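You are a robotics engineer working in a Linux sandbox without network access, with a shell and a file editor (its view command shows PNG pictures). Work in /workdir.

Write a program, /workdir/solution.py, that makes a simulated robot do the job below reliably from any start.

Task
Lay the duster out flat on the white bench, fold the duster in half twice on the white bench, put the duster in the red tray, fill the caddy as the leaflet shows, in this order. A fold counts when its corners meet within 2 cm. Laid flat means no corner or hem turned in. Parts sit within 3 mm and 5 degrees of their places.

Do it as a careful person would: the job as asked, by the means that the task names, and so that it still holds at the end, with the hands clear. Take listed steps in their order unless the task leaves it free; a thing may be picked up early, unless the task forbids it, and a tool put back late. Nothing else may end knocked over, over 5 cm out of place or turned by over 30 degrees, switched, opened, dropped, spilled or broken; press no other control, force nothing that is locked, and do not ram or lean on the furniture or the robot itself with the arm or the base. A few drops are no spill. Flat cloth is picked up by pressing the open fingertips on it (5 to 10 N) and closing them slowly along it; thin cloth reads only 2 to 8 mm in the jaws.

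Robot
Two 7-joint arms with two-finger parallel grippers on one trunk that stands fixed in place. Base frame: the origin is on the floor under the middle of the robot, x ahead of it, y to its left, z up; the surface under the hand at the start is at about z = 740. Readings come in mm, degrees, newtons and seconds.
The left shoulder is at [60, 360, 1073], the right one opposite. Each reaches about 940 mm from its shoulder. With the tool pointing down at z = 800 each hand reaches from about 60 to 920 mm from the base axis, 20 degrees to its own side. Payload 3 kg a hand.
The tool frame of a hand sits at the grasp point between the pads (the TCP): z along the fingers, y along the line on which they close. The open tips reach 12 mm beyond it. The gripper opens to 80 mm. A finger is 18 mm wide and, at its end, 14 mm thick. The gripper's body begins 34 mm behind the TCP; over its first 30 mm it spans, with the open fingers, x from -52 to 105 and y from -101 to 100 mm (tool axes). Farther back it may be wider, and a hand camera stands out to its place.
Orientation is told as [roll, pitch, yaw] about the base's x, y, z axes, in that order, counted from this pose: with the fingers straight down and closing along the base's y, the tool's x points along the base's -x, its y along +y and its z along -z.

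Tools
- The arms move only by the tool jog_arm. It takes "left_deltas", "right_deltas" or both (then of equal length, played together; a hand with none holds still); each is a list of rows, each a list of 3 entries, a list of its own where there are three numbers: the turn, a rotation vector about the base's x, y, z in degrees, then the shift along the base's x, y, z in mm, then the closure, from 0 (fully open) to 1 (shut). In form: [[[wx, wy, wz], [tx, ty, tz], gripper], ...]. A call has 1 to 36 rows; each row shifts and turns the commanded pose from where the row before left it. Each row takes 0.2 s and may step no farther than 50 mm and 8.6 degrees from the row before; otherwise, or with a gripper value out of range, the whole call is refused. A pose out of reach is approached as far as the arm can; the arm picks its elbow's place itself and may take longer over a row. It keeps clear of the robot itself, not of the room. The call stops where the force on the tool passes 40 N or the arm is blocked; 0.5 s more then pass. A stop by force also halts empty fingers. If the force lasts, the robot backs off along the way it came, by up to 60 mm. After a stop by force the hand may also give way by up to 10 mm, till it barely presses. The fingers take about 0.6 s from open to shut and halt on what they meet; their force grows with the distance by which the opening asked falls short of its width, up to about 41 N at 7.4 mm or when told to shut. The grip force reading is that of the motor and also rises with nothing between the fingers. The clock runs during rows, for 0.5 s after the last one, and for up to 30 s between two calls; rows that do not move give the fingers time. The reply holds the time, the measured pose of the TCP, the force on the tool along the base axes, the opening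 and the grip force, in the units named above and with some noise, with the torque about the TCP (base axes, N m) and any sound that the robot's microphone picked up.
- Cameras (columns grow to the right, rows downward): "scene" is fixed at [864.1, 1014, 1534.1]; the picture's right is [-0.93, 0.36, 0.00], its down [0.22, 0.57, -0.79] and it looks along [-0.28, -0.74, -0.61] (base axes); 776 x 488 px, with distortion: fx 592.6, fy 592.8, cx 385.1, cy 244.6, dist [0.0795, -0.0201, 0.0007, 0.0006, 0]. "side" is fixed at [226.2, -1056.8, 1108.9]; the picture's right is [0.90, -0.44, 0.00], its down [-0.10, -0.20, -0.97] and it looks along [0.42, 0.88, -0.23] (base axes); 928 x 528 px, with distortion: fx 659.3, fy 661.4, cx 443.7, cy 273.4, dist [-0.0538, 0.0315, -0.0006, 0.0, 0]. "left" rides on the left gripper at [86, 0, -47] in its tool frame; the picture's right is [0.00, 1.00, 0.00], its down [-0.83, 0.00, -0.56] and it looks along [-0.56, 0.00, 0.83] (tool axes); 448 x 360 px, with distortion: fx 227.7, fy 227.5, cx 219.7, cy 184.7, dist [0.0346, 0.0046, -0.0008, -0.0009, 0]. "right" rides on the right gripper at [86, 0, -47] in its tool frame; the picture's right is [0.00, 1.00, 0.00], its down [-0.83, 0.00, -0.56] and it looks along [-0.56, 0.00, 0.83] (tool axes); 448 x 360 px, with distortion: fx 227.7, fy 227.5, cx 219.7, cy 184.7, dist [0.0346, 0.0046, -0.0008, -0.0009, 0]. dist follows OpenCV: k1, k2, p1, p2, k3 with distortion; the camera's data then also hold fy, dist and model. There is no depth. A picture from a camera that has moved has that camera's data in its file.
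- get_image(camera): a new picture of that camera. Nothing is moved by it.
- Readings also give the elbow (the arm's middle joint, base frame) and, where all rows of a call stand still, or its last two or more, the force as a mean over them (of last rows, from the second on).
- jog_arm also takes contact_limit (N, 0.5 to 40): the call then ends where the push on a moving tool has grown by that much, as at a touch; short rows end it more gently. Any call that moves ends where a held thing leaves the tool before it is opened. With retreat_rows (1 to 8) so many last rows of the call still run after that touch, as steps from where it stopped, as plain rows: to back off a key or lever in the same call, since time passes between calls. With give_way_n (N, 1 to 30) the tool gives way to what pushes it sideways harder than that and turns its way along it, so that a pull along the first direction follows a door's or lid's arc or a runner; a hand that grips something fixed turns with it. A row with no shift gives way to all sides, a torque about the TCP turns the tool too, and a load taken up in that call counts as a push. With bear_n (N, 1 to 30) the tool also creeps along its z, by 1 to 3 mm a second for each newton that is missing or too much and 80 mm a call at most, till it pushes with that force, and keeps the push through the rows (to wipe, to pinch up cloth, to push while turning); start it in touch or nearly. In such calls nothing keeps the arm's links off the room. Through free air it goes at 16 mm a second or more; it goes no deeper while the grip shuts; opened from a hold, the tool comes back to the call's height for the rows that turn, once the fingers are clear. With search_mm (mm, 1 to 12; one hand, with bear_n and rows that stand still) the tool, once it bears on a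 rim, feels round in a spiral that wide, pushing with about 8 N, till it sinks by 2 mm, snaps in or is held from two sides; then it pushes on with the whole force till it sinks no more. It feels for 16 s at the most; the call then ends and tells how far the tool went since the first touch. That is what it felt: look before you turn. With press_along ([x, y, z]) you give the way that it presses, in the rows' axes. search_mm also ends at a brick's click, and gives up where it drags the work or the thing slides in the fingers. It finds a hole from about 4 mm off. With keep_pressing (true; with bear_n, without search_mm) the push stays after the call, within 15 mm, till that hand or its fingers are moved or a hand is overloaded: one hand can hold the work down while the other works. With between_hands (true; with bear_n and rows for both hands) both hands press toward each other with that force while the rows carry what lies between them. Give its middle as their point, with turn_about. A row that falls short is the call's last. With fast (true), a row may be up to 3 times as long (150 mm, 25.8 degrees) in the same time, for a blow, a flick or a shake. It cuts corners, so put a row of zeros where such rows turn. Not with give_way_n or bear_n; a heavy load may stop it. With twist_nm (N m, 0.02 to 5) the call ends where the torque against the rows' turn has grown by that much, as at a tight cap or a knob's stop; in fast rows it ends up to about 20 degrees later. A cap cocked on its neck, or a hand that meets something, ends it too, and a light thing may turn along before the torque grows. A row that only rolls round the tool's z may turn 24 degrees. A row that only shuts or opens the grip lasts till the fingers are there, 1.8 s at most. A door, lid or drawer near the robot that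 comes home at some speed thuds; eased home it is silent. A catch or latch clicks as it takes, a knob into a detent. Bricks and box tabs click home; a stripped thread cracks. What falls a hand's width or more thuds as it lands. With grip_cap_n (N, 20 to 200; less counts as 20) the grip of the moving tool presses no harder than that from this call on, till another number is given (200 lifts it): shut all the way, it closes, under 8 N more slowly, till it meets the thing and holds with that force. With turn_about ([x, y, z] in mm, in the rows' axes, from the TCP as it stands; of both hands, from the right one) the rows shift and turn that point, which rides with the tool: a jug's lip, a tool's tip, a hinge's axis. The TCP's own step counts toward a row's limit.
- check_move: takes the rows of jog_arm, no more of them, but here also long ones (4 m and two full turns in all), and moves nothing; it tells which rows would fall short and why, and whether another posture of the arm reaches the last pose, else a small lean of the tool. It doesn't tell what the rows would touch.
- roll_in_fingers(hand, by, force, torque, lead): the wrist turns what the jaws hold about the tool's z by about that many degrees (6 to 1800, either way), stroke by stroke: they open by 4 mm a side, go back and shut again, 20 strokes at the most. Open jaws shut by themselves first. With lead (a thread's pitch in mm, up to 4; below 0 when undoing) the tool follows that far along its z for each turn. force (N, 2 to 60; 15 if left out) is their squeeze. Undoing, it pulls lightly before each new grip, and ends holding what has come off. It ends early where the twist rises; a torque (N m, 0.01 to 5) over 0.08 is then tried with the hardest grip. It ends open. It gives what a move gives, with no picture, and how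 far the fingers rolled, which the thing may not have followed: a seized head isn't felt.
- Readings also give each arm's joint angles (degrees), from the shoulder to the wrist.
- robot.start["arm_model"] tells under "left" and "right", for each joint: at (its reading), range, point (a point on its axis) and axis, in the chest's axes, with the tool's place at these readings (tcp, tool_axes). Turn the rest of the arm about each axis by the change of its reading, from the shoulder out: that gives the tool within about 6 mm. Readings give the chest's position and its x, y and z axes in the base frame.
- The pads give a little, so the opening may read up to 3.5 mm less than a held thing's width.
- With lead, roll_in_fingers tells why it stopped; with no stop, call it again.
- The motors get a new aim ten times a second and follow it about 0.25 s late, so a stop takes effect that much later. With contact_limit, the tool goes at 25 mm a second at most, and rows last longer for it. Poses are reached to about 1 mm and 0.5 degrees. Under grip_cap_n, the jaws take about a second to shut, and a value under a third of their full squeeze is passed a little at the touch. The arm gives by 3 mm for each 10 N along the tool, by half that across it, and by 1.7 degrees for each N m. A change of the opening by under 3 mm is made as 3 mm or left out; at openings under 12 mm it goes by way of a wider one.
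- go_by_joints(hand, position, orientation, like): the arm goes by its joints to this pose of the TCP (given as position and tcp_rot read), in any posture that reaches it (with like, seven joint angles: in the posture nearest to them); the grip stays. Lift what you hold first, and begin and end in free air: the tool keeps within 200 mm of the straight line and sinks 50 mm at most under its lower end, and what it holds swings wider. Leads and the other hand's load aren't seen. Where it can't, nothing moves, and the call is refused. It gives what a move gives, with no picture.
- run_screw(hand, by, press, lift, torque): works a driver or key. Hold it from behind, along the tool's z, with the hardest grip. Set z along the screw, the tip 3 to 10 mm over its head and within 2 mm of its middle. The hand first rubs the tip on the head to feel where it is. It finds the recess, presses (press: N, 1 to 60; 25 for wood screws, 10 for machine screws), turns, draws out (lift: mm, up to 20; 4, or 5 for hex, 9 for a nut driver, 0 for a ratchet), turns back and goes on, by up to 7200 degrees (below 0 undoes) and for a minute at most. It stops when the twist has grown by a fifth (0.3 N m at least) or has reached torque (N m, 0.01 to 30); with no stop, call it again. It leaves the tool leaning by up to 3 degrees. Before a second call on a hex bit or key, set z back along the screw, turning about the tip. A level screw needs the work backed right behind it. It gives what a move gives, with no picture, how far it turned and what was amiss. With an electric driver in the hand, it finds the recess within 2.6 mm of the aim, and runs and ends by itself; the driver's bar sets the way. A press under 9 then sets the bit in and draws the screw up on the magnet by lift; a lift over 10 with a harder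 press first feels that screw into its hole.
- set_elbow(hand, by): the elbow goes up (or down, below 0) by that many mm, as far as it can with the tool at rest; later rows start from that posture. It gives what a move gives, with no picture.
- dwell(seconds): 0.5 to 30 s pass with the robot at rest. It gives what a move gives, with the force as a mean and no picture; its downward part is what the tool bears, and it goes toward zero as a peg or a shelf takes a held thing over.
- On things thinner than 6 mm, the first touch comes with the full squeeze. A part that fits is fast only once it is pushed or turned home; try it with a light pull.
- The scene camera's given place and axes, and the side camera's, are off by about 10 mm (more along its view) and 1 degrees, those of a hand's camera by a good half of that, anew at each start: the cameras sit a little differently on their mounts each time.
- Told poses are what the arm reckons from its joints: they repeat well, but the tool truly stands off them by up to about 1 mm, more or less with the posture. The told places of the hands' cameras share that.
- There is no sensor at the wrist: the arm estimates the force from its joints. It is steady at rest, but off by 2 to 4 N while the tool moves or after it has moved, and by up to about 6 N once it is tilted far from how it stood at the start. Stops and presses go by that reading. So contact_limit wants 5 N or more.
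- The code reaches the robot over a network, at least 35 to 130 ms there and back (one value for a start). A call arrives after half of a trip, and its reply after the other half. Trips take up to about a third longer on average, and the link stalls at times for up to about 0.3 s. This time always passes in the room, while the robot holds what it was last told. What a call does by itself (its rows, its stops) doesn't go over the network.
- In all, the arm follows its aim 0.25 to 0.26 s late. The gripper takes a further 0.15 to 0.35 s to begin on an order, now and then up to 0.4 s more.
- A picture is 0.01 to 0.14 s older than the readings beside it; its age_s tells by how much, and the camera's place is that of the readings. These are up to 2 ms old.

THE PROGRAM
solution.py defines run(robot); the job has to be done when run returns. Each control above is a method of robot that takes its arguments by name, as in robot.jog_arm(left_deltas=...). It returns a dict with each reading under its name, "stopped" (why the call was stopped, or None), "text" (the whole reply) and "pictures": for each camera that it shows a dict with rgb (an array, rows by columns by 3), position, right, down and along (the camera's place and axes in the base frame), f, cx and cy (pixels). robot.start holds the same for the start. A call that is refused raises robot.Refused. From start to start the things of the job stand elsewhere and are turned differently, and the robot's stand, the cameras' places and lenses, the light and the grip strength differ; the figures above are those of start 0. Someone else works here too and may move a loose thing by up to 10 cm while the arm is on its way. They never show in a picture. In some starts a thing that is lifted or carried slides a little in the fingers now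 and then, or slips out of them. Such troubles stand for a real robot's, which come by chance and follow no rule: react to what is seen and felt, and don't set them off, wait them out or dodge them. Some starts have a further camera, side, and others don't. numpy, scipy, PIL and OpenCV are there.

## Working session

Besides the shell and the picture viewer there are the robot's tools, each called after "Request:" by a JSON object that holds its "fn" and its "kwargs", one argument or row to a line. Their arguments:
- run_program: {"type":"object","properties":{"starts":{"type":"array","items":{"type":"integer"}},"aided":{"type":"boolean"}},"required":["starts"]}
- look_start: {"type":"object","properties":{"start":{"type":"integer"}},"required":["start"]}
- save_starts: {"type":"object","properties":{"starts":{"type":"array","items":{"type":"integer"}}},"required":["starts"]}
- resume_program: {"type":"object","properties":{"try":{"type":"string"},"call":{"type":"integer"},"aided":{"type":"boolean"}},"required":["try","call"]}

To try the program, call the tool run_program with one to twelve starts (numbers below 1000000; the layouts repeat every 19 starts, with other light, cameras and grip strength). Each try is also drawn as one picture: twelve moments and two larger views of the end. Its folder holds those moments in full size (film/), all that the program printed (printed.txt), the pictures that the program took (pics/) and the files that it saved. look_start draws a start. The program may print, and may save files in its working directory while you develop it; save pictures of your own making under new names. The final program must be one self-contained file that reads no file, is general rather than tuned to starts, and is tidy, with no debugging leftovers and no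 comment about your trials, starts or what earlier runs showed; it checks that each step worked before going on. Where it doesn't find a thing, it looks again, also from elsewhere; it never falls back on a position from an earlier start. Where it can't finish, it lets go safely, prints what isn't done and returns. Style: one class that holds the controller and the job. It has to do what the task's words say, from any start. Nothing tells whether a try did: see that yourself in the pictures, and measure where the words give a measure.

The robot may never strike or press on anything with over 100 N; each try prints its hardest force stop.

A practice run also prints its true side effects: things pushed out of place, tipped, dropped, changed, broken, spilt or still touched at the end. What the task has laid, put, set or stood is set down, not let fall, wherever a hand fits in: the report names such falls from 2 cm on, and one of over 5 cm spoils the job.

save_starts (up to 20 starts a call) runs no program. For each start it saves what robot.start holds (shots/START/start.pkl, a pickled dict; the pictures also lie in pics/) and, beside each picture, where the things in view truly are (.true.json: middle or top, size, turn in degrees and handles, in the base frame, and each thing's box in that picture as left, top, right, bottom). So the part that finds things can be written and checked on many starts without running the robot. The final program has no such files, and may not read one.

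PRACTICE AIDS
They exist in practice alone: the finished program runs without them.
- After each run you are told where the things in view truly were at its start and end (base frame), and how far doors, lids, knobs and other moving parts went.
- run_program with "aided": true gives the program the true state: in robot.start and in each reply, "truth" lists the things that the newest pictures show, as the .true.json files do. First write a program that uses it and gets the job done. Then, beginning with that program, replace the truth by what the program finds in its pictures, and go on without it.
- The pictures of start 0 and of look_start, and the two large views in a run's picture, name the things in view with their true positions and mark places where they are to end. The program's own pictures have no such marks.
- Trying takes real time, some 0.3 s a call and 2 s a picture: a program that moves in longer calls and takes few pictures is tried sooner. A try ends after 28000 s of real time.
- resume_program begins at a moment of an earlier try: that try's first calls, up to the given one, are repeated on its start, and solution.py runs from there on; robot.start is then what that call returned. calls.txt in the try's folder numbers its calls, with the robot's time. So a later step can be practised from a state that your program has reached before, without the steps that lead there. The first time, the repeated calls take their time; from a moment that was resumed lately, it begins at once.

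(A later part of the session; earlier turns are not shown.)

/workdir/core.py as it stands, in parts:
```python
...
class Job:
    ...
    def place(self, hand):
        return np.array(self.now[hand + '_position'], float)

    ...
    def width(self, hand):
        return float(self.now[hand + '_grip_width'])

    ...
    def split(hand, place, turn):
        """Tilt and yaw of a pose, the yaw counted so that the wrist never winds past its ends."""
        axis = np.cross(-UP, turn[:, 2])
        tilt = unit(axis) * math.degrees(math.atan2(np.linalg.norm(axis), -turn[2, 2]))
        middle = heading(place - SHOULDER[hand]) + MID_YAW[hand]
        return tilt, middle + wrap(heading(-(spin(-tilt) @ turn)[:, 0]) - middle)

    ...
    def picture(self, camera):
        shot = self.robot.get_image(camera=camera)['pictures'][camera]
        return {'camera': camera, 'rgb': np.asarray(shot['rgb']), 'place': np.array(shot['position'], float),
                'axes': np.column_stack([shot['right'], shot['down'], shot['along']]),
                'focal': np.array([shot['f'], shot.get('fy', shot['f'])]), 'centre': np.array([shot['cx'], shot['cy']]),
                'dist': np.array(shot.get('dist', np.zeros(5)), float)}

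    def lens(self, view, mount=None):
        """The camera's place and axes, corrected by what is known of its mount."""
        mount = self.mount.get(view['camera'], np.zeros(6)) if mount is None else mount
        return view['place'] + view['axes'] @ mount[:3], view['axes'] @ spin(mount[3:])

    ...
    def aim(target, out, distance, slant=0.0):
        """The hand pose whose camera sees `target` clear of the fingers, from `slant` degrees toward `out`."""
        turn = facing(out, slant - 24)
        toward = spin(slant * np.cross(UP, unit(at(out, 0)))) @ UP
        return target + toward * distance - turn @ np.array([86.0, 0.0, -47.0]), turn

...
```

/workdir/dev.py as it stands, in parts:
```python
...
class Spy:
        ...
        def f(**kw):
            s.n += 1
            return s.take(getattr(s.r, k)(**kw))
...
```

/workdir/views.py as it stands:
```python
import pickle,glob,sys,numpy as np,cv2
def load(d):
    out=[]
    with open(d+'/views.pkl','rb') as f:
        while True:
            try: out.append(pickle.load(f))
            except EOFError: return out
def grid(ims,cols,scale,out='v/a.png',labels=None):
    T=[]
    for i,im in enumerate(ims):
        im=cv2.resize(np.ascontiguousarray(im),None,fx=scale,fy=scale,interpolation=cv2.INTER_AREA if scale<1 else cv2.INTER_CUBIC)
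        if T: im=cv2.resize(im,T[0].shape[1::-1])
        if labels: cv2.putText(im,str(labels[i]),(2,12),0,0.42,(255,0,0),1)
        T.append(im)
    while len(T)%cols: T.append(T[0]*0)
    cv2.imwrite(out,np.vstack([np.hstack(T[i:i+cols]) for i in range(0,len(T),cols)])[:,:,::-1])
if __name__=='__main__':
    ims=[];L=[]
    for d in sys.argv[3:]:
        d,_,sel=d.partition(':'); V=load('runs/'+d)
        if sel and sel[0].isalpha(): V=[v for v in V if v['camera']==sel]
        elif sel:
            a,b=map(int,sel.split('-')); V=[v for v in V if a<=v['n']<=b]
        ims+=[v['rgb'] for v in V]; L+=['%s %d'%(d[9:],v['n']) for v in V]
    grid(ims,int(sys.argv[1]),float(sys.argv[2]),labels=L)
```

View /workdir/v/a.png

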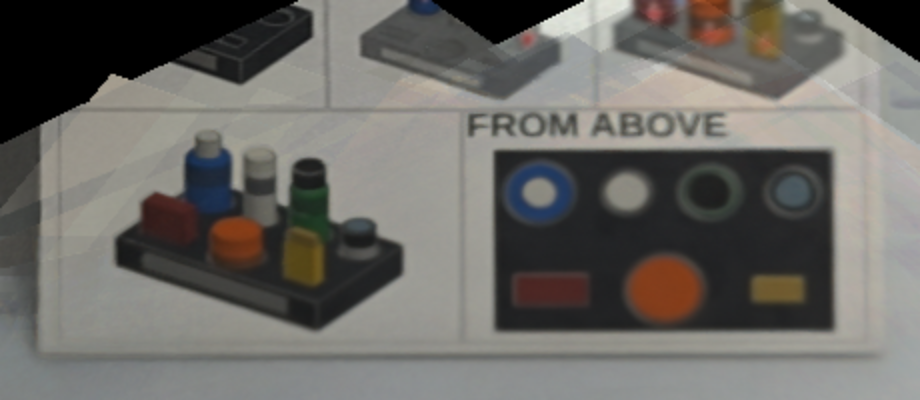

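```bash
cd /workdir; cp core.py core_old.py; mkdir -p src; cat > src/a_head.py <<'E'
import math

import cv2
import numpy as np
from scipy.optimize import least_squares
from scipy.spatial.transform import Rotation

HANDS = ('left', 'right')
UP = np.array([0.0, 0.0, 1.0])
AHEAD = np.array([1.0, 0.0, 0.0])
ACROSS = np.array([0.0, 1.0, 0.0])
STILL = np.zeros(3)
FINGERS_DOWN = np.diag([-1.0, 1.0, -1.0])
SHOULDER = {'left': np.array([60.0, 360.0, 1073.0]), 'right': np.array([60.0, -360.0, 1073.0])}
MID_YAW = {'left': -45.0, 'right': 45.0}
CAMERA = np.array([86.0, 0.0, -47.0])
CLEAR_ROWS = 245
BENCH = 740.0
TOUCH = BENCH + 14.0
SIDE = 333.0


def unit(v):
    v = np.asarray(v, float)
    return v / (np.linalg.norm(v, axis=-1, keepdims=True) + 1e-12)


def at(p, z):
    return np.array([p[0], p[1], z], float)


def gap(a, b):
    return math.hypot(a[0] - b[0], a[1] - b[1])


def heading(v):
    return math.degrees(math.atan2(v[1], v[0]))


def ray(degrees):
    return np.array([math.cos(math.radians(degrees)), math.sin(math.radians(degrees)), 0.0])


def wrap(degrees, period=360.0):
    return (degrees + period / 2) % period - period / 2


def spin(vector):
    return Rotation.from_rotvec(np.array(vector, float), degrees=True).as_matrix()


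def facing(out, lean=0.0):
    """Fingers down, the camera on the side `out`, the hand leaning that way by `lean`."""
    out = unit(at(out, 0))
    return spin(lean * np.cross(UP, out)) @ spin((heading(out) - 180) * UP) @ FINGERS_DOWN


def posed(points, pose):
    """Points of a thing that stands on the bench at pose (x, y, yaw)."""
    return points @ spin(pose[2] * UP).T + at(pose, BENCH)


def tiers(top, *stack):
    """A thing made of tiers (height reached, length, breadth or 0 if round, tone) with the tone of its top.

    A tone is brightness, redness and yellowness against the bench. The result holds points that span the
    thing's hull, and marks on its surface: place, normal, tone and the area that each stands for."""
    hull, marks, floor = [], [], 0.0
    for height, length, breadth, tone in stack:
        half = np.array([length, breadth or length, 0]) / 2
        if breadth:
            rim = [half * (x, y, 0) for x in (-1, 1) for y in (-1, 1)]
            faces = [(half * (ray(a) + ray(a + 90) * s), ray(a), abs(half @ ray(a + 90)) * 2 / 3) for a in range(0, 360, 90) for s in (-0.6, 0, 0.6)]
        else:
            rim = [half * ray(a) for a in range(0, 360, 15)]
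            faces = [(half * ray(a), ray(a), length * math.pi / 12) for a in range(0, 360, 30)]
        hull += [p + z * UP for p in rim for z in (floor, height)]
        count = max(1, round((height - floor) / 16))
        for z in floor + (np.arange(count) + 0.5) * (height - floor) / count:
            marks += [np.r_[p + z * UP, normal, tone, width * (height - floor) / count] for p, normal, width in faces]
        floor = height
    lid = [np.r_[half * p + floor * UP, UP, top, half[0] * half[1] * 0.8] for p in [STILL] + [ray(a) * 0.55 for a in range(0, 360, 60)]]
    return {'hull': np.array(hull), 'marks': np.array(lid + marks), 'round': not stack[0][2], 'height': floor}


def stance(thing, tip=STILL):
    """The thing tipped over by this turn and set on the bench, ringed by marks that must not look like it."""
    turn = spin(tip)
    hull, marks = thing['hull'] @ turn.T, thing['marks'].copy()
    origin = -at((hull.max(0) + hull.min(0)) / 2, hull[:, 2].min())
    hull += origin
    marks[:, :3], marks[:, 3:6] = marks[:, :3] @ turn.T + origin, marks[:, 3:6] @ turn.T
    upper = marks[marks[:, 5] > 0.7]
    ring = []
    for out in map(ray, range(0, 360, 30)):
        reach = hull @ out
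        spot = at(hull[reach > reach.max() - 0.5].mean(0) + out * 8, hull[:, 2].max())
        ring.append(np.r_[spot, out, upper[np.argmin(np.linalg.norm(upper[:, :3] - spot, axis=1)), 6:9], -1])
    upright = not np.any(tip)
    return dict(thing, hull=hull, marks=np.vstack([marks, ring]), key=upper[np.argsort(np.hypot(upper[:, 0], upper[:, 1]))[:1]],
                turn=turn, origin=origin, upright=upright, yaws=[0] if upright and thing['round'] else range(0, 180 if upright else 360, 15))


def leaflet():
    """The leaflet's leaning face about the orange disc in its plan view, with points that fill its bulk."""
    dark, paper, orange = (-1.3, 0, 0), (-0.05, 0.01, 0.02), (-0.6, 0.25, 0.22)
    spots = [(0, 35, orange), (-10, 35, orange), (10, 35, orange), (-214, 60, orange), (-57, 35, (-1.0, 0.22, 0.11)), (-228, 85, (-1.0, -0.08, -0.2))]
    spots += [(u, z, dark) for u, z in ((-75, 58), (-30, 58), (35, 58), (75, 58), (-75, 20), (75, 20), (-40, 99), (43, 99), (-160, 33))]
    spots += [(u, z, paper) for u, z in ((-95, 25), (-95, 90), (94, 25), (94, 90), (-40, 7), (50, 7), (-270, 15), (-125, 100))]
    marks = np.array([np.r_[u, 0.54 * z, z, 0, -0.88, 0.47, tone, 1] for u, z, tone in spots])
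    face = [(u, 0.54 * z, z) for u in np.linspace(-312, 108, 22) for z in np.linspace(0, 265, 16)]
    prop = [(u, y, z) for u in (-312, 108) for y in np.linspace(0, 193, 9) for z in np.linspace(0, 265, 9) if y > 0.54 * z]
    return {'marks': marks, 'key': marks[:1], 'hull': np.array(face + prop), 'yaws': range(-120, -59, 5)}


TRAY = stance(tiers((-0.5, 0.31, 0.16), (24, 243, 243, (-0.9, 0.33, 0.17))))
CADDY = stance(tiers((-0.95, 0, -0.015), (34, 210, 128, (-1.5, 0, 0))))
LEAFLET = leaflet()
PARTS = {
    'loupe': tiers((-0.22, -0.048, -0.065), (40, 29, 0, (-0.55, 0, 0)), (58, 30, 0, (-1.25, 0, 0))),
    'can': tiers((-0.9, 0, 0), (84, 34, 0, (-1.15, -0.14, 0.04)), (108, 30, 0, (-1.35, 0, 0))),
    'tube': tiers((0.2, 0, 0.01), (60, 26, 0, (-0.45, 0, 0.01)), (78, 26, 0, (-0.75, 0, 0)), (102, 27, 0, (-0.42, 0, 0.01))),
    'bottle': tiers((0.19, 0, 0.01), (82, 40, 0, (-0.9, -0.06, -0.16)), (105, 22, 0, (-0.4, 0, 0))),
    'brush': tiers((-0.2, 0.08, 0.19), (66, 30, 16, (-0.72, 0.075, 0.23)), (82, 27, 10, (-0.75, 0.09, 0.24))),
    'pot': tiers((-0.24, 0.24, 0.24), (20, 44, 0, (-0.9, 0.2, 0.18)), (38, 44, 0, (-0.82, 0.1, 0.1)), (60, 45, 0, (-0.72, 0.26, 0.24))),
    'block': tiers((-0.68, 0.27, 0.15), (65, 44, 20, (-1.1, 0.24, 0.125))),
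}
POCKETS = {'loupe': (79.2, 34), 'can': (27.5, 34), 'tube': (-22.5, 34), 'bottle': (-76, 34),
           'brush': (70, -34), 'pot': (0, -33.5), 'block': (-70, -34)}


class Job:
    def __init__(self, robot):
        self.robot = robot
        self.now = robot.start
        self.closure = {h: 0.0 if self.width(h) > 70 else 1 - self.width(h) / 80 for h in HANDS}
        self.mount = {h: np.zeros(6) for h in HANDS}
        self.posture = {}
        self.things = {}
        self.luck = np.random.default_rng(0)

    def note(self, *words):
        pass

E
cat > src/c_see.py <<'E'
    # ---------------------------------------------------------------- cameras

    def picture(self, camera):
        shot = self.robot.get_image(camera=camera)['pictures'][camera]
        view = {'camera': camera, 'rgb': np.asarray(shot['rgb']), 'place': np.array(shot['position'], float),
                'axes': np.column_stack([shot['right'], shot['down'], shot['along']]),
                'focal': np.array([shot['f'], shot.get('fy', shot['f'])]), 'centre': np.array([shot['cx'], shot['cy']]),
                'dist': np.array(shot.get('dist', np.zeros(5)), float)}
        return self.toned(view)

    def toned(self, view):
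        """Adds each pixel's tone against the bench, whose shading is fitted as a smooth field."""
        soft = cv2.GaussianBlur(view['rgb'].astype(np.float32), (0, 0), 0.7) + 4
        rows, columns = np.indices(soft.shape[:2])
        x, y = columns / soft.shape[1] - 0.5, rows / soft.shape[0] - 0.5
        terms = np.stack([np.ones_like(x), x, y, x * x, x * y, y * y], -1)
        u, v = columns[:CLEAR_ROWS:6, ::6].ravel(), rows[:CLEAR_ROWS:6, ::6].ravel()
        ground, light, basis = self.on_level(view, np.column_stack([u, v]), BENCH), np.log(soft[v, u]), terms[v, u]
        grey = np.ptp(light, axis=1) < 0.3
        likely = grey & (ground[:, 0] > 250) & (ground[:, 0] < 950) & (np.abs(ground[:, 1]) < 620)
        likely = likely if likely.sum() > 50 else np.ones_like(grey)
        keep = likely & (light.mean(1) > np.percentile(light[likely].mean(1), 75) - 0.25)
        for _ in range(3):
            field = np.linalg.solve(basis[keep].T @ basis[keep] + np.diag([1e-6] + [0.3] * 5), basis[keep].T @ light[keep])
            keep = likely & (np.abs(light - basis @ field).max(1) < 0.15)
        red, green, blue = np.moveaxis(soft / np.exp(terms @ field), -1, 0)
        total = red + green + blue
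        tones = np.stack([np.log(total / 3), (red - green) / total, ((red + green) / 2 - blue) / total], -1)
        return dict(view, soft=soft, tones=tones.astype(np.float32))

    def lens(self, view, mount=None):
        """The camera's place and axes, corrected by what is known of its mount."""
        mount = self.mount[view['camera']] if mount is None else mount
        return view['place'] + view['axes'] @ mount[:3], view['axes'] @ spin(mount[3:])

    def project(self, view, points, mount=None):
        place, axes = self.lens(view, mount)
        local = (np.asarray(points, float) - place) @ axes
        depth = np.maximum(local[..., 2], 1e-3)
        x, y = np.clip(local[..., 0] / depth, -3, 3), np.clip(local[..., 1] / depth, -3, 3)
        k1, k2, p1, p2, k3 = view['dist']
        r2 = np.minimum(x * x + y * y, 2.5)
        radial = 1 + r2 * (k1 + r2 * (k2 + r2 * k3))
        return np.stack([x * radial + 2 * p1 * x * y + p2 * (r2 + 2 * x * x),
                         y * radial + p1 * (r2 + 2 * y * y) + 2 * p2 * x * y], -1) * view['focal'] + view['centre']

    def on_level(self, view, pixels, z):
        """Where the lines of sight through these pixels meet the level z."""
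        (fx, fy), (cx, cy) = view['focal'], view['centre']
        flat = cv2.undistortPoints(np.asarray(pixels, float).reshape(-1, 1, 2), np.array([[fx, 0, cx], [0, fy, cy], [0, 0, 1]]), view['dist'])
        place, axes = self.lens(view)
        lines = np.column_stack([flat[:, 0], np.ones(len(flat))]) @ axes.T
        return place + lines * ((z - place[2]) / np.minimum(lines[:, 2], -1e-3))[:, None]

    def tones_at(self, view, points):
        """The tones seen at these points, and which of them lie in the picture clear of the fingers."""
        u, v = np.moveaxis(np.rint(self.project(view, points)).astype(int), -1, 0)
        seen = (u >= 0) & (u < view['rgb'].shape[1]) & (v >= 0) & (v < CLEAR_ROWS)
        return view['tones'][v * seen, u * seen], seen

    @staticmethod
    def aim(target, out, distance, slant=0.0):
        """The hand pose whose camera sees `target` clear of the fingers, from `slant` degrees toward `out`."""
        turn = facing(out, slant - 24)
        toward = spin(slant * np.cross(UP, unit(at(out, 0)))) @ UP
        return target + toward * distance - turn @ CAMERA, turn

    # ---------------------------------------------------------------- finding things

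    def likeness(self, views, marks, poses):
        """How well the marks match the pictures at each of these poses, from 0 to 1."""
        cos, sin = np.cos(np.radians(poses[:, 2:])), np.sin(np.radians(poses[:, 2:]))
        points, normals = (np.stack([cos * m[:, 0] - sin * m[:, 1], sin * m[:, 0] + cos * m[:, 1], 0 * cos + m[:, 2]], -1) for m in (marks, marks[:, 3:]))
        points += np.column_stack([poses[:, :2], np.full(len(poses), BENCH)])[:, None]
        spread = np.column_stack([0.07 + 0.25 * np.abs(marks[:, 6]), 0.016 + 0.2 * np.abs(marks[:, 7:9])])
        total, cover = 0.0, 0.15
        for view in views:
            tones, seen = self.tones_at(view, points)
            match = np.exp(-0.5 * (((tones - marks[:, 6:9]) / spread) ** 2).sum(-1)) * seen
            front = (normals * unit(self.lens(view)[0] - points)).sum(-1)
            own = np.maximum(marks[:, 9], 0) * np.maximum(front - 0.15, 0)
            ring = (marks[:, 9] < 0) & (front < 0.15)
            share = (own * seen).sum(1) / (own.sum(1) + 1e-9)
            total = total + (own * match).sum(1) / (own.sum(1) + 1e-9) - 0.8 * share * (ring * match).sum(1) / (ring.sum(1) + 1e-9)
            cover = cover + share
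        return total / cover

    def search(self, views, thing, low, high, step, taken=()):
        """The best pose of a thing in a region, away from (spot, radius) circles, with its likeness."""
        cells = np.stack(np.meshgrid(np.arange(low[0], high[0], step), np.arange(low[1], high[1], step), [thing['yaws'][len(thing['yaws']) // 2]]), -1).reshape(-1, 3)
        for spot, radius in taken:
            cells = cells[np.linalg.norm(cells[:, :2] - spot[:2], axis=1) > radius]
        if not len(cells):
            return np.r_[low[:2], 0], 0.0
        cells = cells[np.argsort(-self.likeness(views, thing['key'], cells))[:250]]
        poses = np.array([(x, y, yaw) for x, y, _ in cells for yaw in thing['yaws']], float)
        turning = len(thing['yaws']) > 1
        moves = np.array([(x, y, yaw) for x in (-step, 0, step) for y in (-step, 0, step) for yaw in ((-12, 0, 12) if turning else (0,))])
        for scale in (0.5, 0.3, 0.15):
            poses = (poses[np.argsort(-self.likeness(views, thing['marks'], poses))[:6], None] + moves * scale).reshape(-1, 3)
        scores = self.likeness(views, thing['marks'], poses)
        return poses[np.argmax(scores)], scores.max()

    def edges(self, view, thing, pose, reach):
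        """Points on the thing's rim as seen, their outward directions, and the brightness steps found next to them."""
        hull = thing['hull']
        pixels = self.project(view, posed(hull, pose))
        ring = cv2.convexHull(pixels.astype(np.float32), returnPoints=False)[:, 0]
        points, normals = [], []
        for a, b in zip(ring, np.roll(ring, -1)):
            step = pixels[b] - pixels[a]
            count = int(np.clip(np.linalg.norm(step) / 3, 1, 60))
            trim = 0.06 if count > 4 else 0.0
            points += [hull[a] + (hull[b] - hull[a]) * (trim + (1 - 2 * trim) * (k + 0.5) / count) for k in range(count)]
            normals += [unit([step[1], -step[0]])] * count
        points, normals = np.array(points), np.array(normals)
        spots = self.project(view, posed(points, pose))
        offsets = np.arange(-reach - 1, reach + 1.1, 0.5)
        probes = (spots[:, None] + normals[:, None] * offsets[:, None]).astype(np.float32)
        colours = cv2.remap(view['soft'], probes[..., 0], probes[..., 1], cv2.INTER_LINEAR)
        slope = (colours[:, 4:] - colours[:, :-4]).sum(2)
        marks = thing['marks'][thing['marks'][:, 9] > 0]
        if marks[0, 6] > 0:
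            slope *= np.where(points[:, 2] > thing['height'] - 1, -1, 1)[:, None] if thing['upright'] else 1
        peak = np.clip(np.argmax(slope * np.exp(-(offsets[2:-2] / reach) ** 2 / 2), 1), 1, slope.shape[1] - 2)
        before, top, after = (slope[np.arange(len(peak)), peak + k] for k in (-1, 0, 1))
        shift = offsets[2 + peak] + 0.25 * np.clip((after - before) / np.maximum(2 * top - before - after, 1e-3), -2, 2)
        keep = (top > 22) & (spots > 3).all(1) & (spots[:, 0] < view['rgb'].shape[1] - 4) & (spots[:, 1] < CLEAR_ROWS + 8)
        return points[keep], normals[keep], (spots + normals * shift[:, None])[keep]

    def settle(self, views, thing, pose, reaches=(5, 3, 2), hand=None):
        """Fits the thing's rim to the pictures, and a hand's camera mount with it; also tells each view's agreement."""
        values = np.r_[pose, 0.0, self.mount[hand] if hand else []]
        for reach in reaches:
            found = [self.edges(view, thing, values[:3], reach) for view in views]

            def misfits(x):
                return [((self.project(view, posed(points, x), x[4:] if hand else None) - steps) * normals).sum(1) + x[3]
                        for view, (points, normals, steps) in zip(views, found)]

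            def misfit(x):
                return np.concatenate(misfits(x) + [(x[:3] - pose) * 0.01, x[3:4] * 2, x[4:] * np.array([0.04] * 3 + [0.5] * 3)[:len(x) - 4]])

            values = least_squares(misfit, values, loss='cauchy', f_scale=reach / 5).x
            if hand:
                self.mount[hand] = values[4:]
        return values[:3], np.array([np.mean(np.abs(m) < 0.8) if len(m) > 8 else np.nan for m in misfits(values)])

    def label_side(self, views, pose):
        """The caddy's pose, turned so that its dark pockets lie where they should."""
        rims = np.array([at(POCKETS[name], 34) + ray(a) * PARTS[name]['hull'][:, 0].max() * 0.85
                         for name in PARTS if PARTS[name]['round'] for a in range(0, 360, 20)])

        def lightness(candidate):
            return np.mean(np.concatenate([tones[seen, 0] for tones, seen in (self.tones_at(v, posed(rims, candidate)) for v in views)]))

        return min((pose, pose + [0, 0, 180]), key=lightness)

    def bench_edge(self, views, start, way):
        """How far the bench's top reaches from `start` along `way`."""
        runs = np.arange(0.0, 500.0, 4.0)
        points = at(start, BENCH) + runs[:, None, None] * way + np.linspace(-110, 110, 12)[:, None] * np.cross(UP, way)
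        dark, count = 0, 0
        for view in views:
            tones, seen = self.tones_at(view, points)
            dark = dark + (seen & (tones[..., 0] < -0.4) & (np.abs(tones[..., 2]) < 0.06) & (tones[..., 1] < 0.06)).sum(1)
            count = count + seen.sum(1)
        ends = np.flatnonzero((dark > 0.55 * count) | (count == 0))
        return runs[ends[0] if len(ends) else -1]

E
cat > t6.py <<'E'
import sys,glob,time,numpy as np,cv2
from views import load,grid
exec(open('src/a_head.py').read()+open('src/c_see.py').read())
np.set_printoptions(precision=1,suppress=True,linewidth=220)
for d in sorted(glob.glob('runs/013*')):
    t0=time.time(); j=Job.__new__(Job); j.mount={h:np.zeros(6) for h in HANDS}
    A=[j.toned(v) for v in load(d)]; T={k.split()[-1]:v for k,v in A[-1]['truth'].items()}; tp=lambda k:np.r_[T[k]['centre'][:2],T[k]['yaw']]
    R=[v for v in A if v['camera']=='right']; L=[v for v in A if v['camera']=='left']; L=[L[k] for k in (0,1,2,4,5,6)]
    def err(p,k,per): e=p-tp(k); e[2]=wrap(e[2],per); return e
    p,s=j.search(R[:1],TRAY,(300,-650),(900,100),16); o='tray %s %.2f'%(err(p,'tray',90),s); p,ag=j.settle(R,TRAY,p,(12,6,3,2),'right'); o+=' %s %.2f'%(err(p,'tray',90),ag.min())
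    o+=' edge %.0f %.0f'%(p[0]-j.bench_edge(R,p,-AHEAD)-T['bench_top']['top'][0]+340,p[1]-j.bench_edge(R,p,-ACROSS)-T['bench_top']['top'][1]+590)
    p,s=j.search(L[:1],CADDY,(330,-50),(850,650),16); o+=' caddy %s %.2f'%(err(p,'caddy',180),s); p,ag=j.settle(L,CADDY,p,(12,6,3,2),'left'); p=j.label_side(L,p); o+=' %s %.2f'%(err(p,'caddy',360),np.nanmin(ag)); cad=p
    q,s=j.search(L,LEAFLET,(600,-150),(1000,600),8); tl=tp('leaflet'); tl[:2]=posed(np.array([102.5,-96.5,0]),tl)[:2]; o+=' leaf %s %.2f'%(q-tl,s)
    print(d[-2:],o); o='    '
    for k,th in PARTS.items():
        th=stance(th); p,s=j.search(L+R[:1],th,(250,-150),(850,680),6); p2,ag=j.settle(L,th,p); e=err(p2,k,180); o+='%s %.2f (%.0f) %s  '%(k,s,gap(p,tp(k)),e[:2] if th['round'] else e)
    print(o,'%.1fs'%(time.time()-t0))
E
python3 t6.py
```

```text
19 tray [-2.8  9.  -5.4] 0.83 [-0.3  1.9 -0.3] 0.81 edge -10 -5 caddy [-5.4 -2.4  5. ] 0.77 [ 0.2 -0.5 -0.6] 0.72 leaf [2.2 6.2 0.2] 0.48
    loupe 0.65 (1) [-0.2  0.6]  can 0.42 (233) [-180.1 -154.7]  tube 0.58 (1) [0.8 0.1]  bottle 0.64 (1) [ 0.7 -0.2]  brush 0.50 (4) [1.1 0.1 6.4]  pot 0.65 (3) [0. 1.]  block 0.85 (1) [ 0.2 -0.   0.6]   2.0s
21 tray [ 2.  -5.4 11.4] 0.85 [-1.2 -0.  -0.6] 0.80 edge -11 -11 caddy [17.4 11.2 70.2] 0.75 [ 33.2  23.1 -98.8] 0.22 leaf [  4.1 269.5  -7.4] 0.39
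    loupe 0.33 (29) [-26.7  14.2]  can 0.35 (301) [-157.4  267.8]  tube 0.36 (12) [-5.8 -7.8]  bottle 0.26 (364) [-79.8 354.7]  brush 0.54 (644) [ 360.  -487.6  -79.7]  pot 0.13 (64) [-54.8  28.4]  block 0.43 (32) [-19.9  24.4 -18. ]   2.4s
22 tray [-5.6 17.8 -3.6] 0.82 [ 1.8  0.7 -0.6] 0.85 edge -8 -10 caddy [ -9.6   2.4 -11.2] 0.79 [-0.5  0.3 -0.3] 0.71 leaf [ 2.1 -5.5 -0.8] 0.52
    loupe 0.70 (0) [-0.3  0.2]  can 0.41 (258) [-257.   -17.8]  tube 0.74 (1) [-0.2  0.7]  bottle 0.50 (2) [-0.4  0.3]  brush 0.71 (1) [-0.4  0.8  7.5]  pot 0.67 (6) [ 0.3 -0.2]  block 0.84 (3) [-0.4  0.1 -0.1]   1.9s
24 tray [16.4  7.4 13.2] 0.83 [ 1.   0.1 -0.4] 0.76 edge -9 -7 caddy [-18.8  50.2 -46.4] 0.78 [-12.1  56.4 145.1] 0.28 leaf [-4.8  4.7 -2.8] 0.58
    loupe 0.62 (2) [-1.7  4.1]  can 0.48 (236) [-258.9   -5.2]  tube 0.58 (0) [ 6.9 -0.8]  bottle 0.36 (1) [2.7 0.1]  brush 0.57 (4) [ 2.2  2.4 -2.3]  pot 0.37 (2) [ 3.9 -2.3]  block 0.81 (3) [ 5.4 -2.2  8.6]   2.6s
26 tray [-14.   15.4 -15. ] 0.85 [ 1.3  1.6 -0.5] 0.87 edge -9 -9 caddy [-17.   19.4 -14. ] 0.77 [1.1 1.  0.3] 0.88 leaf [0.1 7.  1. ] 0.53
    loupe 0.75 (0) [1.  0.3]  can 0.37 (4) [ 0.8 -0.3]  tube 0.63 (2) [0.4 0.2]  bottle 0.50 (3) [0.3 0.7]  brush 0.66 (1) [0.4 1.4 2.2]  pot 0.72 (2) [1.1 1.5]  block 0.76 (2) [ 1.3 -0.1 -0.8]   2.1s
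28 tray [ 1.6  2.6 10.8] 0.86 [-0.4 -0.1 -0.5] 0.84 edge -10 -7 caddy [-16.4  46.2  88.2] 0.68 [-50.3  30.6 -89.4] 0.74 leaf [ 6.3 -3.4  1.8] 0.52
    loupe 0.66 (6) [-3.7  4.2]  can 0.49 (9) [-2.2 -1.4]  tube 0.61 (1) [-1.7  1.1]  bottle 0.48 (6) [-4.7 -0. ]  brush 0.52 (570) [ -59.6 -579.   -81.3]  pot 0.72 (5) [-2.4 -2.7]  block 0.81 (5) [0.6 4.2 1.8]   2.4s
29 tray [24.4  7.4  9.6] 0.81 [ 0.2  2.8 -0.4] 0.80 edge -10 -4 caddy [-17.2  -2.  -86.6] 0.76 [-46.5  16.  -89. ] 0.52 leaf [6.1 3.4 0.2] 0.45
    loupe 0.67 (2) [3.6 0.3]  can 0.43 (358) [-186.   306.1]  tube 0.48 (2) [-3.2  0.9]  bottle 0.42 (4) [ 4.8 -1.4]  brush 0.46 (10) [5.7 4.7 7.2]  pot 0.57 (8) [7.1 3.9]  block 0.84 (1) [1.2 0.4 0.8]   2.4s
31 tray [-16.   -1.4  -5.4] 0.84 [-0.8 -1.1 -0.5] 0.91 edge -11 -12 caddy [ 11.6 -43.  -53. ] 0.78 [  7.5 -44.6 116.7] 0.22 leaf [-7.1 -7.  -2.8] 0.30
    loupe 0.51 (23) [-19.2 -17.9]  can 0.39 (321) [-243.1  210.3]  tube 0.27 (17) [16.8  0.2]  bottle 0.34 (11) [-4.   5.5]  brush 0.56 (365) [ 309.7 -169.7   21.2]  pot 0.23 (19) [12.7 13.2]  block 0.40 (22) [  3.4 -21.4 -56.8]   2.7s
33 tray [  2.4  -1.4 -13.2] 0.83 [-0.5 -0.2 -0.6] 0.84 edge -11 -11 caddy [14.  25.   4.4] 0.75 [-0.2  0.2 -0.5] 0.90 leaf [-0.2 -4.3  2. ] 0.55
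    loupe 0.76 (1) [0.2 0.5]  can 0.62 (2) [0.1 0.6]  tube 0.56 (1) [ 0.7 -0.6]  bottle 0.41 (1) [0.  0.4]  brush 0.70 (1) [-0.8  0.3 -0.2]  pot 0.82 (3) [-0.2  0.9]  block 0.84 (1) [-0.   0.5 -0.2]   2.1s
34 tray [-8.  5. -9.] 0.84 [ 1.5 -1.1 -0.6] 0.80 edge -9 -8 caddy [-40.6  16.6   1.2] 0.81 [0.1 1.9 0.4] 0.71 leaf [1.6 5.1 2. ] 0.62
    loupe 0.79 (1) [-0.2  1. ]  can 0.63 (3) [-0.7  1.1]  tube 0.58 (1) [-0.1  1.5]  bottle 0.52 (2) [0.3 0.7]  brush 0.54 (1) [-0.4  1.6  0.6]  pot 0.74 (5) [0.1 0.9]  block 0.89 (4) [-0.5  0.6 -0.9]   2.2s
36 tray [-4.  -0.6 14.4] 0.84 [-0.6 -1.  -0.6] 0.78 edge -11 -8 caddy [ 17.6 -35.4   5.4] 0.75 [ 1.4 -7.5  0.6] 0.52 leaf [1.3 2.2 2. ] 0.49
    loupe 0.66 (3) [-2.   0.7]  can 0.48 (3) [-2.8 -0.5]  tube 0.68 (6) [-4.2  1.3]  bottle 0.62 (6) [-4.1  0.7]  brush 0.57 (6) [-2.6  1.8  1.8]  pot 0.75 (5) [-3.1 -0.4]  block 0.83 (2) [-0.5 -0.1 -5.1]   2.2s
37 tray [16.4  7.4  7.8] 0.84 [ 0.6  1.3 -0.4] 0.86 edge -9 -10 caddy [  0.    7.4 -61. ] 0.74 [ -1.4   3.6 -57.8] 0.40 leaf [1.1 6.3 1.6] 0.43
    loupe 0.66 (4) [1.3 1.3]  can 0.35 (278) [-231.9  153.8]  tube 0.59 (2) [ 0.5 -1.6]  bottle 0.48 (3) [-4.1 -0.1]  brush 0.57 (5) [ 0.9  1.9 -8.7]  pot 0.66 (5) [-0.7  3.8]  block 0.68 (4) [ 2.1  2.2 -3. ]   2.4s
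```

```bash
cd /workdir; python3 - <<'E'
s=open('src/a_head.py').read()
s=s.replace("""    lid = [np.r_[half * p + floor * UP, UP, top, half[0] * half[1] * 0.8] for p in [STILL] + [ray(a) * 0.55 for a in range(0, 360, 60)]]
""","""    if length > 100:
        spots = [STILL] + [(x, y, 0) for x in np.linspace(-0.92, 0.92, 7) for y in (-0.88, 0, 0.88)]
    else:
        spots = [STILL] + [ray(a) * 0.55 for a in range(0, 360, 60)]
    lid = [np.r_[half * p + floor * UP, UP, top, 4 * half[0] * half[1] / len(spots)] for p in spots]
""")
old=s[s.index("    ring = []\n"):s.index("def leaflet")]
new='''    outline = cv2.convexHull(hull[:, :2].astype(np.float32))[:, 0]
    outline = evenly(outline, cv2.arcLength(outline, True) / 20)
    outward = np.cross(unit(np.roll(outline, -1, 0) - np.roll(outline, 1, 0)), UP)
    ring = [np.r_[at(p + out * 9, hull[:, 2].max()), out, upper[np.argmin(np.linalg.norm(upper[:, :2] - p[:2], axis=1)), 6:9], -1]
            for p, out in zip(outline, outward)]
    upright = not np.any(tip)
    key = marks[np.hypot(marks[:, 0], marks[:, 1]) < 25]
    return dict(thing, hull=hull, marks=np.vstack([marks, ring]), key=key[::1 + len(key) // 14], turn=turn, origin=origin,
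                upright=upright, yaws=[0] if upright and thing['round'] else range(0, 180 if upright else 360, 15))


'''
s=s.replace(old,new)
s=s.replace('''def tiers(''','''def evenly(points, spacing):
    """Evenly spaced points, counter-clockwise, along a closed line in the plane."""
    if cv2.contourArea(points.astype(np.float32), True) < 0:
        points = points[::-1]
    closed = np.vstack([points, points[:1]])
    run = np.r_[0, np.cumsum(np.linalg.norm(np.diff(closed, axis=0), axis=1))]
    marks = np.arange(spacing / 2, run[-1], spacing)
    return np.column_stack([np.interp(marks, run, closed[:, 0]), np.interp(marks, run, closed[:, 1]), np.zeros(len(marks))])


def tiers(''')
open('src/a_head.py','w').write(s)
E
python3 t6.py
```

```text
19 tray [-2.8 25.   0. ] 0.64 [-0.3  1.9 -0.3] 0.80 edge -10 -5 caddy [-11.   -5.6  -2.2] 0.73 [ 0.2 -0.5 -0.6] 0.72 leaf [2.2 6.2 0.2] 0.48
    loupe 0.59 (206) [-164.  -124.1]  can 0.41 (228) [-184.3 -131. ]  tube 0.56 (1) [0.7 0.2]  bottle 0.62 (1) [ 0.8 -0.2]  brush 0.47 (603) [ 200.1 -563.1  -89.3]  pot 0.64 (3) [0. 1.]  block 0.83 (1) [ 0.2 -0.   0.6]   3.8s
21 tray [4.4 0.2 0. ] 0.69 [-1.2 -0.  -0.6] 0.82 edge -11 -11 caddy [-5.8 16.  -1.2] 0.69 [-0.5  0.5 -0.1] 0.57 leaf [ 1.3 -4.1 -3.6] 0.44
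    loupe 0.78 (1) [-0.3  1. ]  can 0.50 (4) [-1.4  1.1]  tube 0.70 (2) [-0.   0.8]  bottle 0.52 (361) [-70.  362.8]  brush 0.70 (2) [-0.2  2.2  7.2]  pot 0.27 (8) [0.6 0.1]  block 0.86 (2) [0.4 0.8 0.1]   3.6s
22 tray [ 0.  17.8  0. ] 0.54 [ 1.8  0.7 -0.6] 0.82 edge -8 -10 caddy [-8.8  0.  -1. ] 0.75 [-0.5  0.3 -0.3] 0.71 leaf [-1.5 -4.3  1. ] 0.52
    loupe 0.69 (0) [-0.4  0.1]  can 0.39 (257) [-256.7  -18.1]  tube 0.74 (1) [-0.2  0.8]  bottle 0.49 (2) [-0.3  0.4]  brush 0.71 (1) [-0.4  0.8  7.5]  pot 0.66 (6) [ 0.3 -0.2]  block 0.82 (3) [-0.4  0.1 -0.1]   3.4s
24 tray [6.  2.6 0. ] 0.66 [ 1.   0.1 -0.3] 0.78 edge -9 -7 caddy [-6.  11.   2.2] 0.68 [-0.8  0.4  0.2] 0.81 leaf [-2.8  7.9 -0.2] 0.59
    loupe 0.69 (1) [-1.   0.4]  can 0.44 (1) [-0.9 -0. ]  tube 0.67 (1) [-0.6  0.1]  bottle 0.49 (1) [-0.9 -0. ]  brush 0.64 (1) [-0.4  0.8 -0.5]  pot 0.40 (6) [-1.   0.3]  block 0.84 (2) [-1.3 -0.   0.2]   3.4s
26 tray [-6.   2.6  0. ] 0.67 [ 1.3  1.6 -0.5] 0.88 edge -9 -9 caddy [ 1.4  9.  -0.8] 0.66 [1.1 1.  0.3] 0.88 leaf [0.1 7.  1. ] 0.53
    loupe 0.75 (0) [1.  0.3]  can 0.37 (7) [ 0.7 -0.3]  tube 0.62 (1) [0.6 0.4]  bottle 0.46 (1) [0.3 0.7]  brush 0.66 (2) [0.5 1.4 2.3]  pot 0.71 (2) [1.  1.5]  block 0.73 (4) [ 1.3  0.  -0.7]   3.5s
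28 tray [11.2 -5.4  0. ] 0.68 [-0.4 -0.1 -0.5] 0.84 edge -10 -7 caddy [-0.4 -1.8  0. ] 0.56 [-0.4  0.4  0.3] 0.82 leaf [-1.3 -4.2  1.6] 0.54
    loupe 0.78 (2) [0.1 0.6]  can 0.50 (7) [-0.2 -0.1]  tube 0.62 (2) [-0.2  0.3]  bottle 0.47 (2) [0.  0.3]  brush 0.52 (562) [ -55.8 -572.1   59.4]  pot 0.71 (3) [-0.4  1.1]  block 0.83 (2) [ 0.4 -0.5  0.2]   3.4s
29 tray [10.8 -3.   0. ] 0.64 [ 0.2  2.8 -0.4] 0.81 edge -10 -4 caddy [-8.4  8.4  1.6] 0.68 [2.2 1.4 0.4] 0.55 leaf [3.3 5.8 1. ] 0.52
    loupe 0.78 (1) [2.  0.6]  can 0.52 (4) [ 1.5 -0.1]  tube 0.55 (545) [-295.1 -458. ]  bottle 0.47 (1) [ 1.9 -0.1]  brush 0.59 (1) [1.3 0.6 1.2]  pot 0.66 (2) [1.8 2.1]  block 0.85 (1) [ 2.2  0.5 -0.5]   3.5s
31 tray [  2.4 -12.6   0. ] 0.67 [-0.8 -1.1 -0.5] 0.90 edge -11 -12 caddy [-10.   -7.8  -2.6] 0.68 [ 0.  -0.9  0.3] 0.74 leaf [ 0.1 -5.8  1.6] 0.47
    loupe 0.74 (1) [ 0.5 -1.1]  can 0.47 (5) [ 0.5 -0.9]  tube 0.51 (2) [ 0.6 -1. ]  bottle 0.67 (1) [ 0.7 -0.8]  brush 0.61 (2) [ 1.2 -0.5  1.1]  pot 0.50 (6) [ 0.8 -1.1]  block 0.73 (1) [ 0.8 -1.5 -0.7]   3.4s
33 tray [-8. -7.  0.] 0.70 [-0.5 -0.2 -0.6] 0.84 edge -11 -11 caddy [ -4.4 -10.2   0.8] 0.71 [-0.2  0.2 -0.5] 0.89 leaf [-1.4  8.1  0.6] 0.55
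    loupe 0.76 (1) [0.2 0.5]  can 0.60 (2) [0.1 0.6]  tube 0.55 (1) [ 0.8 -0.6]  bottle 0.37 (1) [0.  0.4]  brush 0.70 (1) [-0.8  0.3 -0.2]  pot 0.81 (3) [-0.2  0.9]  block 0.83 (1) [-0.   0.5 -0.3]   2.9s
34 tray [5.6 2.6 0. ] 0.67 [ 1.5 -1.1 -0.6] 0.80 edge -9 -8 caddy [-15.8   0.6   1.2] 0.76 [0.1 1.9 0.3] 0.71 leaf [1.6 5.1 2. ] 0.62
    loupe 0.79 (1) [-0.2  1. ]  can 0.62 (3) [-0.7  1.1]  tube 0.59 (1) [-0.2  1.5]  bottle 0.51 (2) [0.2 0.7]  brush 0.54 (1) [-0.4  1.6  0.6]  pot 0.73 (5) [0.1 1. ]  block 0.88 (4) [-0.6  0.6 -0.8]   3.1s
36 tray [ 1.6 -3.8  0. ] 0.64 [-0.6 -1.  -0.6] 0.78 edge -11 -8 caddy [-0.8  6.2  0.6] 0.63 [-0.9  0.4 -0.3] 0.75 leaf [-2.7 -6.6  1. ] 0.51
    loupe 0.68 (1) [-1.6  0.4]  can 0.46 (1) [-1.5 -0.3]  tube 0.68 (2) [-1.8  0.4]  bottle 0.61 (3) [-1.8 -0.2]  brush 0.59 (3) [-0.7  0.8  2. ]  pot 0.74 (4) [-1.2  1.1]  block 0.83 (2) [-1.3  0.3 -2.3]   3.0s
37 tray [ 3.6 -8.6  0. ] 0.66 [ 0.6  1.3 -0.4] 0.85 edge -9 -10 caddy [-4.8  0.2  1.4] 0.68 [0.5 0.4 0.5] 0.79 leaf [ 1.5 -2.1  3. ] 0.59
    loupe 0.68 (3) [0.6 0.4]  can 0.49 (3) [ 0.1 -0.4]  tube 0.63 (2) [0.5 0.2]  bottle 0.52 (1) [ 0.1 -0.5]  brush 0.59 (2) [0.1 0.1 1.3]  pot 0.65 (3) [0.5 0.3]  block 0.78 (2) [ 0.1 -0.3 -1.2]   3.1s
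```

```bash
cd /workdir; python3 - <<'E'
s=open('src/c_see.py').read()
s=s.replace("0.016 + 0.2 * np.abs(marks[:, 7:9])])","0.016 + 0.27 * np.abs(marks[:, 7:9])])\n        weight = np.maximum(marks[:, 9], 0) * (1 + 8 * np.hypot(marks[:, 7], marks[:, 8]))")
s=s.replace("own = np.maximum(marks[:, 9], 0) * np","own = weight * np").replace("total, cover = 0.0, 0.15","total, cover = 0.0, 0.15 * len(views)")
open('src/c_see.py','w').write(s)
E
cat > t7.py <<'E'
import sys,glob,time,pickle,numpy as np,cv2
from views import load,grid
exec(open('src/a_head.py').read()+open('src/c_see.py').read())
np.set_printoptions(precision=1,suppress=True,linewidth=220)
for d,m,x in pickle.load(open('v/cal13.pkl','rb')):
    j=Job.__new__(Job); j.mount={'left':m,'right':np.zeros(6)}
    A=[j.toned(v) for v in load(d) if v['camera']=='left']; T={k.split()[-1]:v for k,v in A[-1]['truth'].items()}; tp=lambda k:np.r_[T[k]['centre'][:2],T[k]['yaw']]
    L=[A[k] for k in (0,1,2,4,5,6)]; B=np.array(T['bench_top']['top']); o=d[-2:]
    for k,th in PARTS.items():
        th=stance(th); p,s=j.search(L,th,tp(k)-20,tp(k)+20,6); q,f=j.search(L,th,B[:2]+(-330,-150),B[:2]+(150,580),6,[(tp(k),45),(np.array(T['duster']['centre']),80)])
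        near=min(T,key=lambda n:gap(T[n].get('centre',(0,0)),q))
        o+=' %s %.2f/%.2f(%s)'%(k,s,f,near[:4])
    print(o)
E
python3 t7.py
```

```text
19 loupe 0.51/0.14(leaf) can 0.14/0.23(brus) tube 0.47/0.37(bott) bottle 0.54/0.15(tube) brush 0.40/0.42(dust) pot 0.60/0.10(leaf) block 0.75/0.24(leaf)
21 loupe 0.68/0.16(leaf) can 0.44/0.23(brus) tube 0.53/0.11(loup) bottle 0.39/0.34(tube) brush 0.54/0.49(dust) pot 0.25/0.11(leaf) block 0.79/0.20(leaf)
22 loupe 0.56/0.13(leaf) can 0.34/0.15(cadd) tube 0.65/0.29(bott) bottle 0.42/0.28(tube) brush 0.68/0.50(brus) pot 0.61/0.13(leaf) block 0.68/0.23(leaf)
24 loupe 0.60/0.17(leaf) can 0.38/0.15(cadd) tube 0.56/0.30(bott) bottle 0.43/0.23(tube) brush 0.60/0.50(dust) pot 0.42/0.11(leaf) block 0.64/0.25(leaf)
26 loupe 0.66/0.15(leaf) can 0.31/0.17(loup) tube 0.54/0.23(bott) bottle 0.39/0.21(tube) brush 0.60/0.36(dust) pot 0.66/0.14(leaf) block 0.63/0.21(leaf)
28 loupe 0.69/0.17(leaf) can 0.42/0.14(cadd) tube 0.46/0.30(bott) bottle 0.42/0.24(tube) brush 0.22/0.44(dust) pot 0.70/0.14(leaf) block 0.72/0.27(leaf)
29 loupe 0.68/0.13(leaf) can 0.45/0.13(cadd) tube 0.45/0.20(dust) bottle 0.35/0.10(loup) brush 0.53/0.41(dust) pot 0.65/0.11(leaf) block 0.76/0.15(pot)
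31 loupe 0.64/0.13(leaf) can 0.42/0.11(cadd) tube 0.46/0.38(bott) bottle 0.57/0.14(tube) brush 0.53/0.46(dust) pot 0.48/0.11(bloc) block 0.60/0.19(bloc)
33 loupe 0.65/0.14(leaf) can 0.50/0.13(leaf) tube 0.47/0.25(bott) bottle 0.31/0.15(tube) brush 0.61/0.39(can) pot 0.68/0.12(leaf) block 0.74/0.18(leaf)
34 loupe 0.70/0.14(leaf) can 0.54/0.12(brus) tube 0.45/0.17(dust) bottle 0.43/0.06(can) brush 0.52/0.47(dust) pot 0.66/0.10(leaf) block 0.75/0.15(leaf)
36 loupe 0.63/0.15(bloc) can 0.45/0.11(tube) tube 0.48/0.14(loup) bottle 0.44/0.07(tube) brush 0.49/0.38(brus) pot 0.67/0.10(bloc) block 0.70/0.20(bloc)
37 loupe 0.56/0.16(leaf) can 0.43/0.12(cadd) tube 0.55/0.31(bott) bottle 0.47/0.23(tube) brush 0.52/0.40(loup) pot 0.61/0.15(leaf) block 0.70/0.17(bloc)
```

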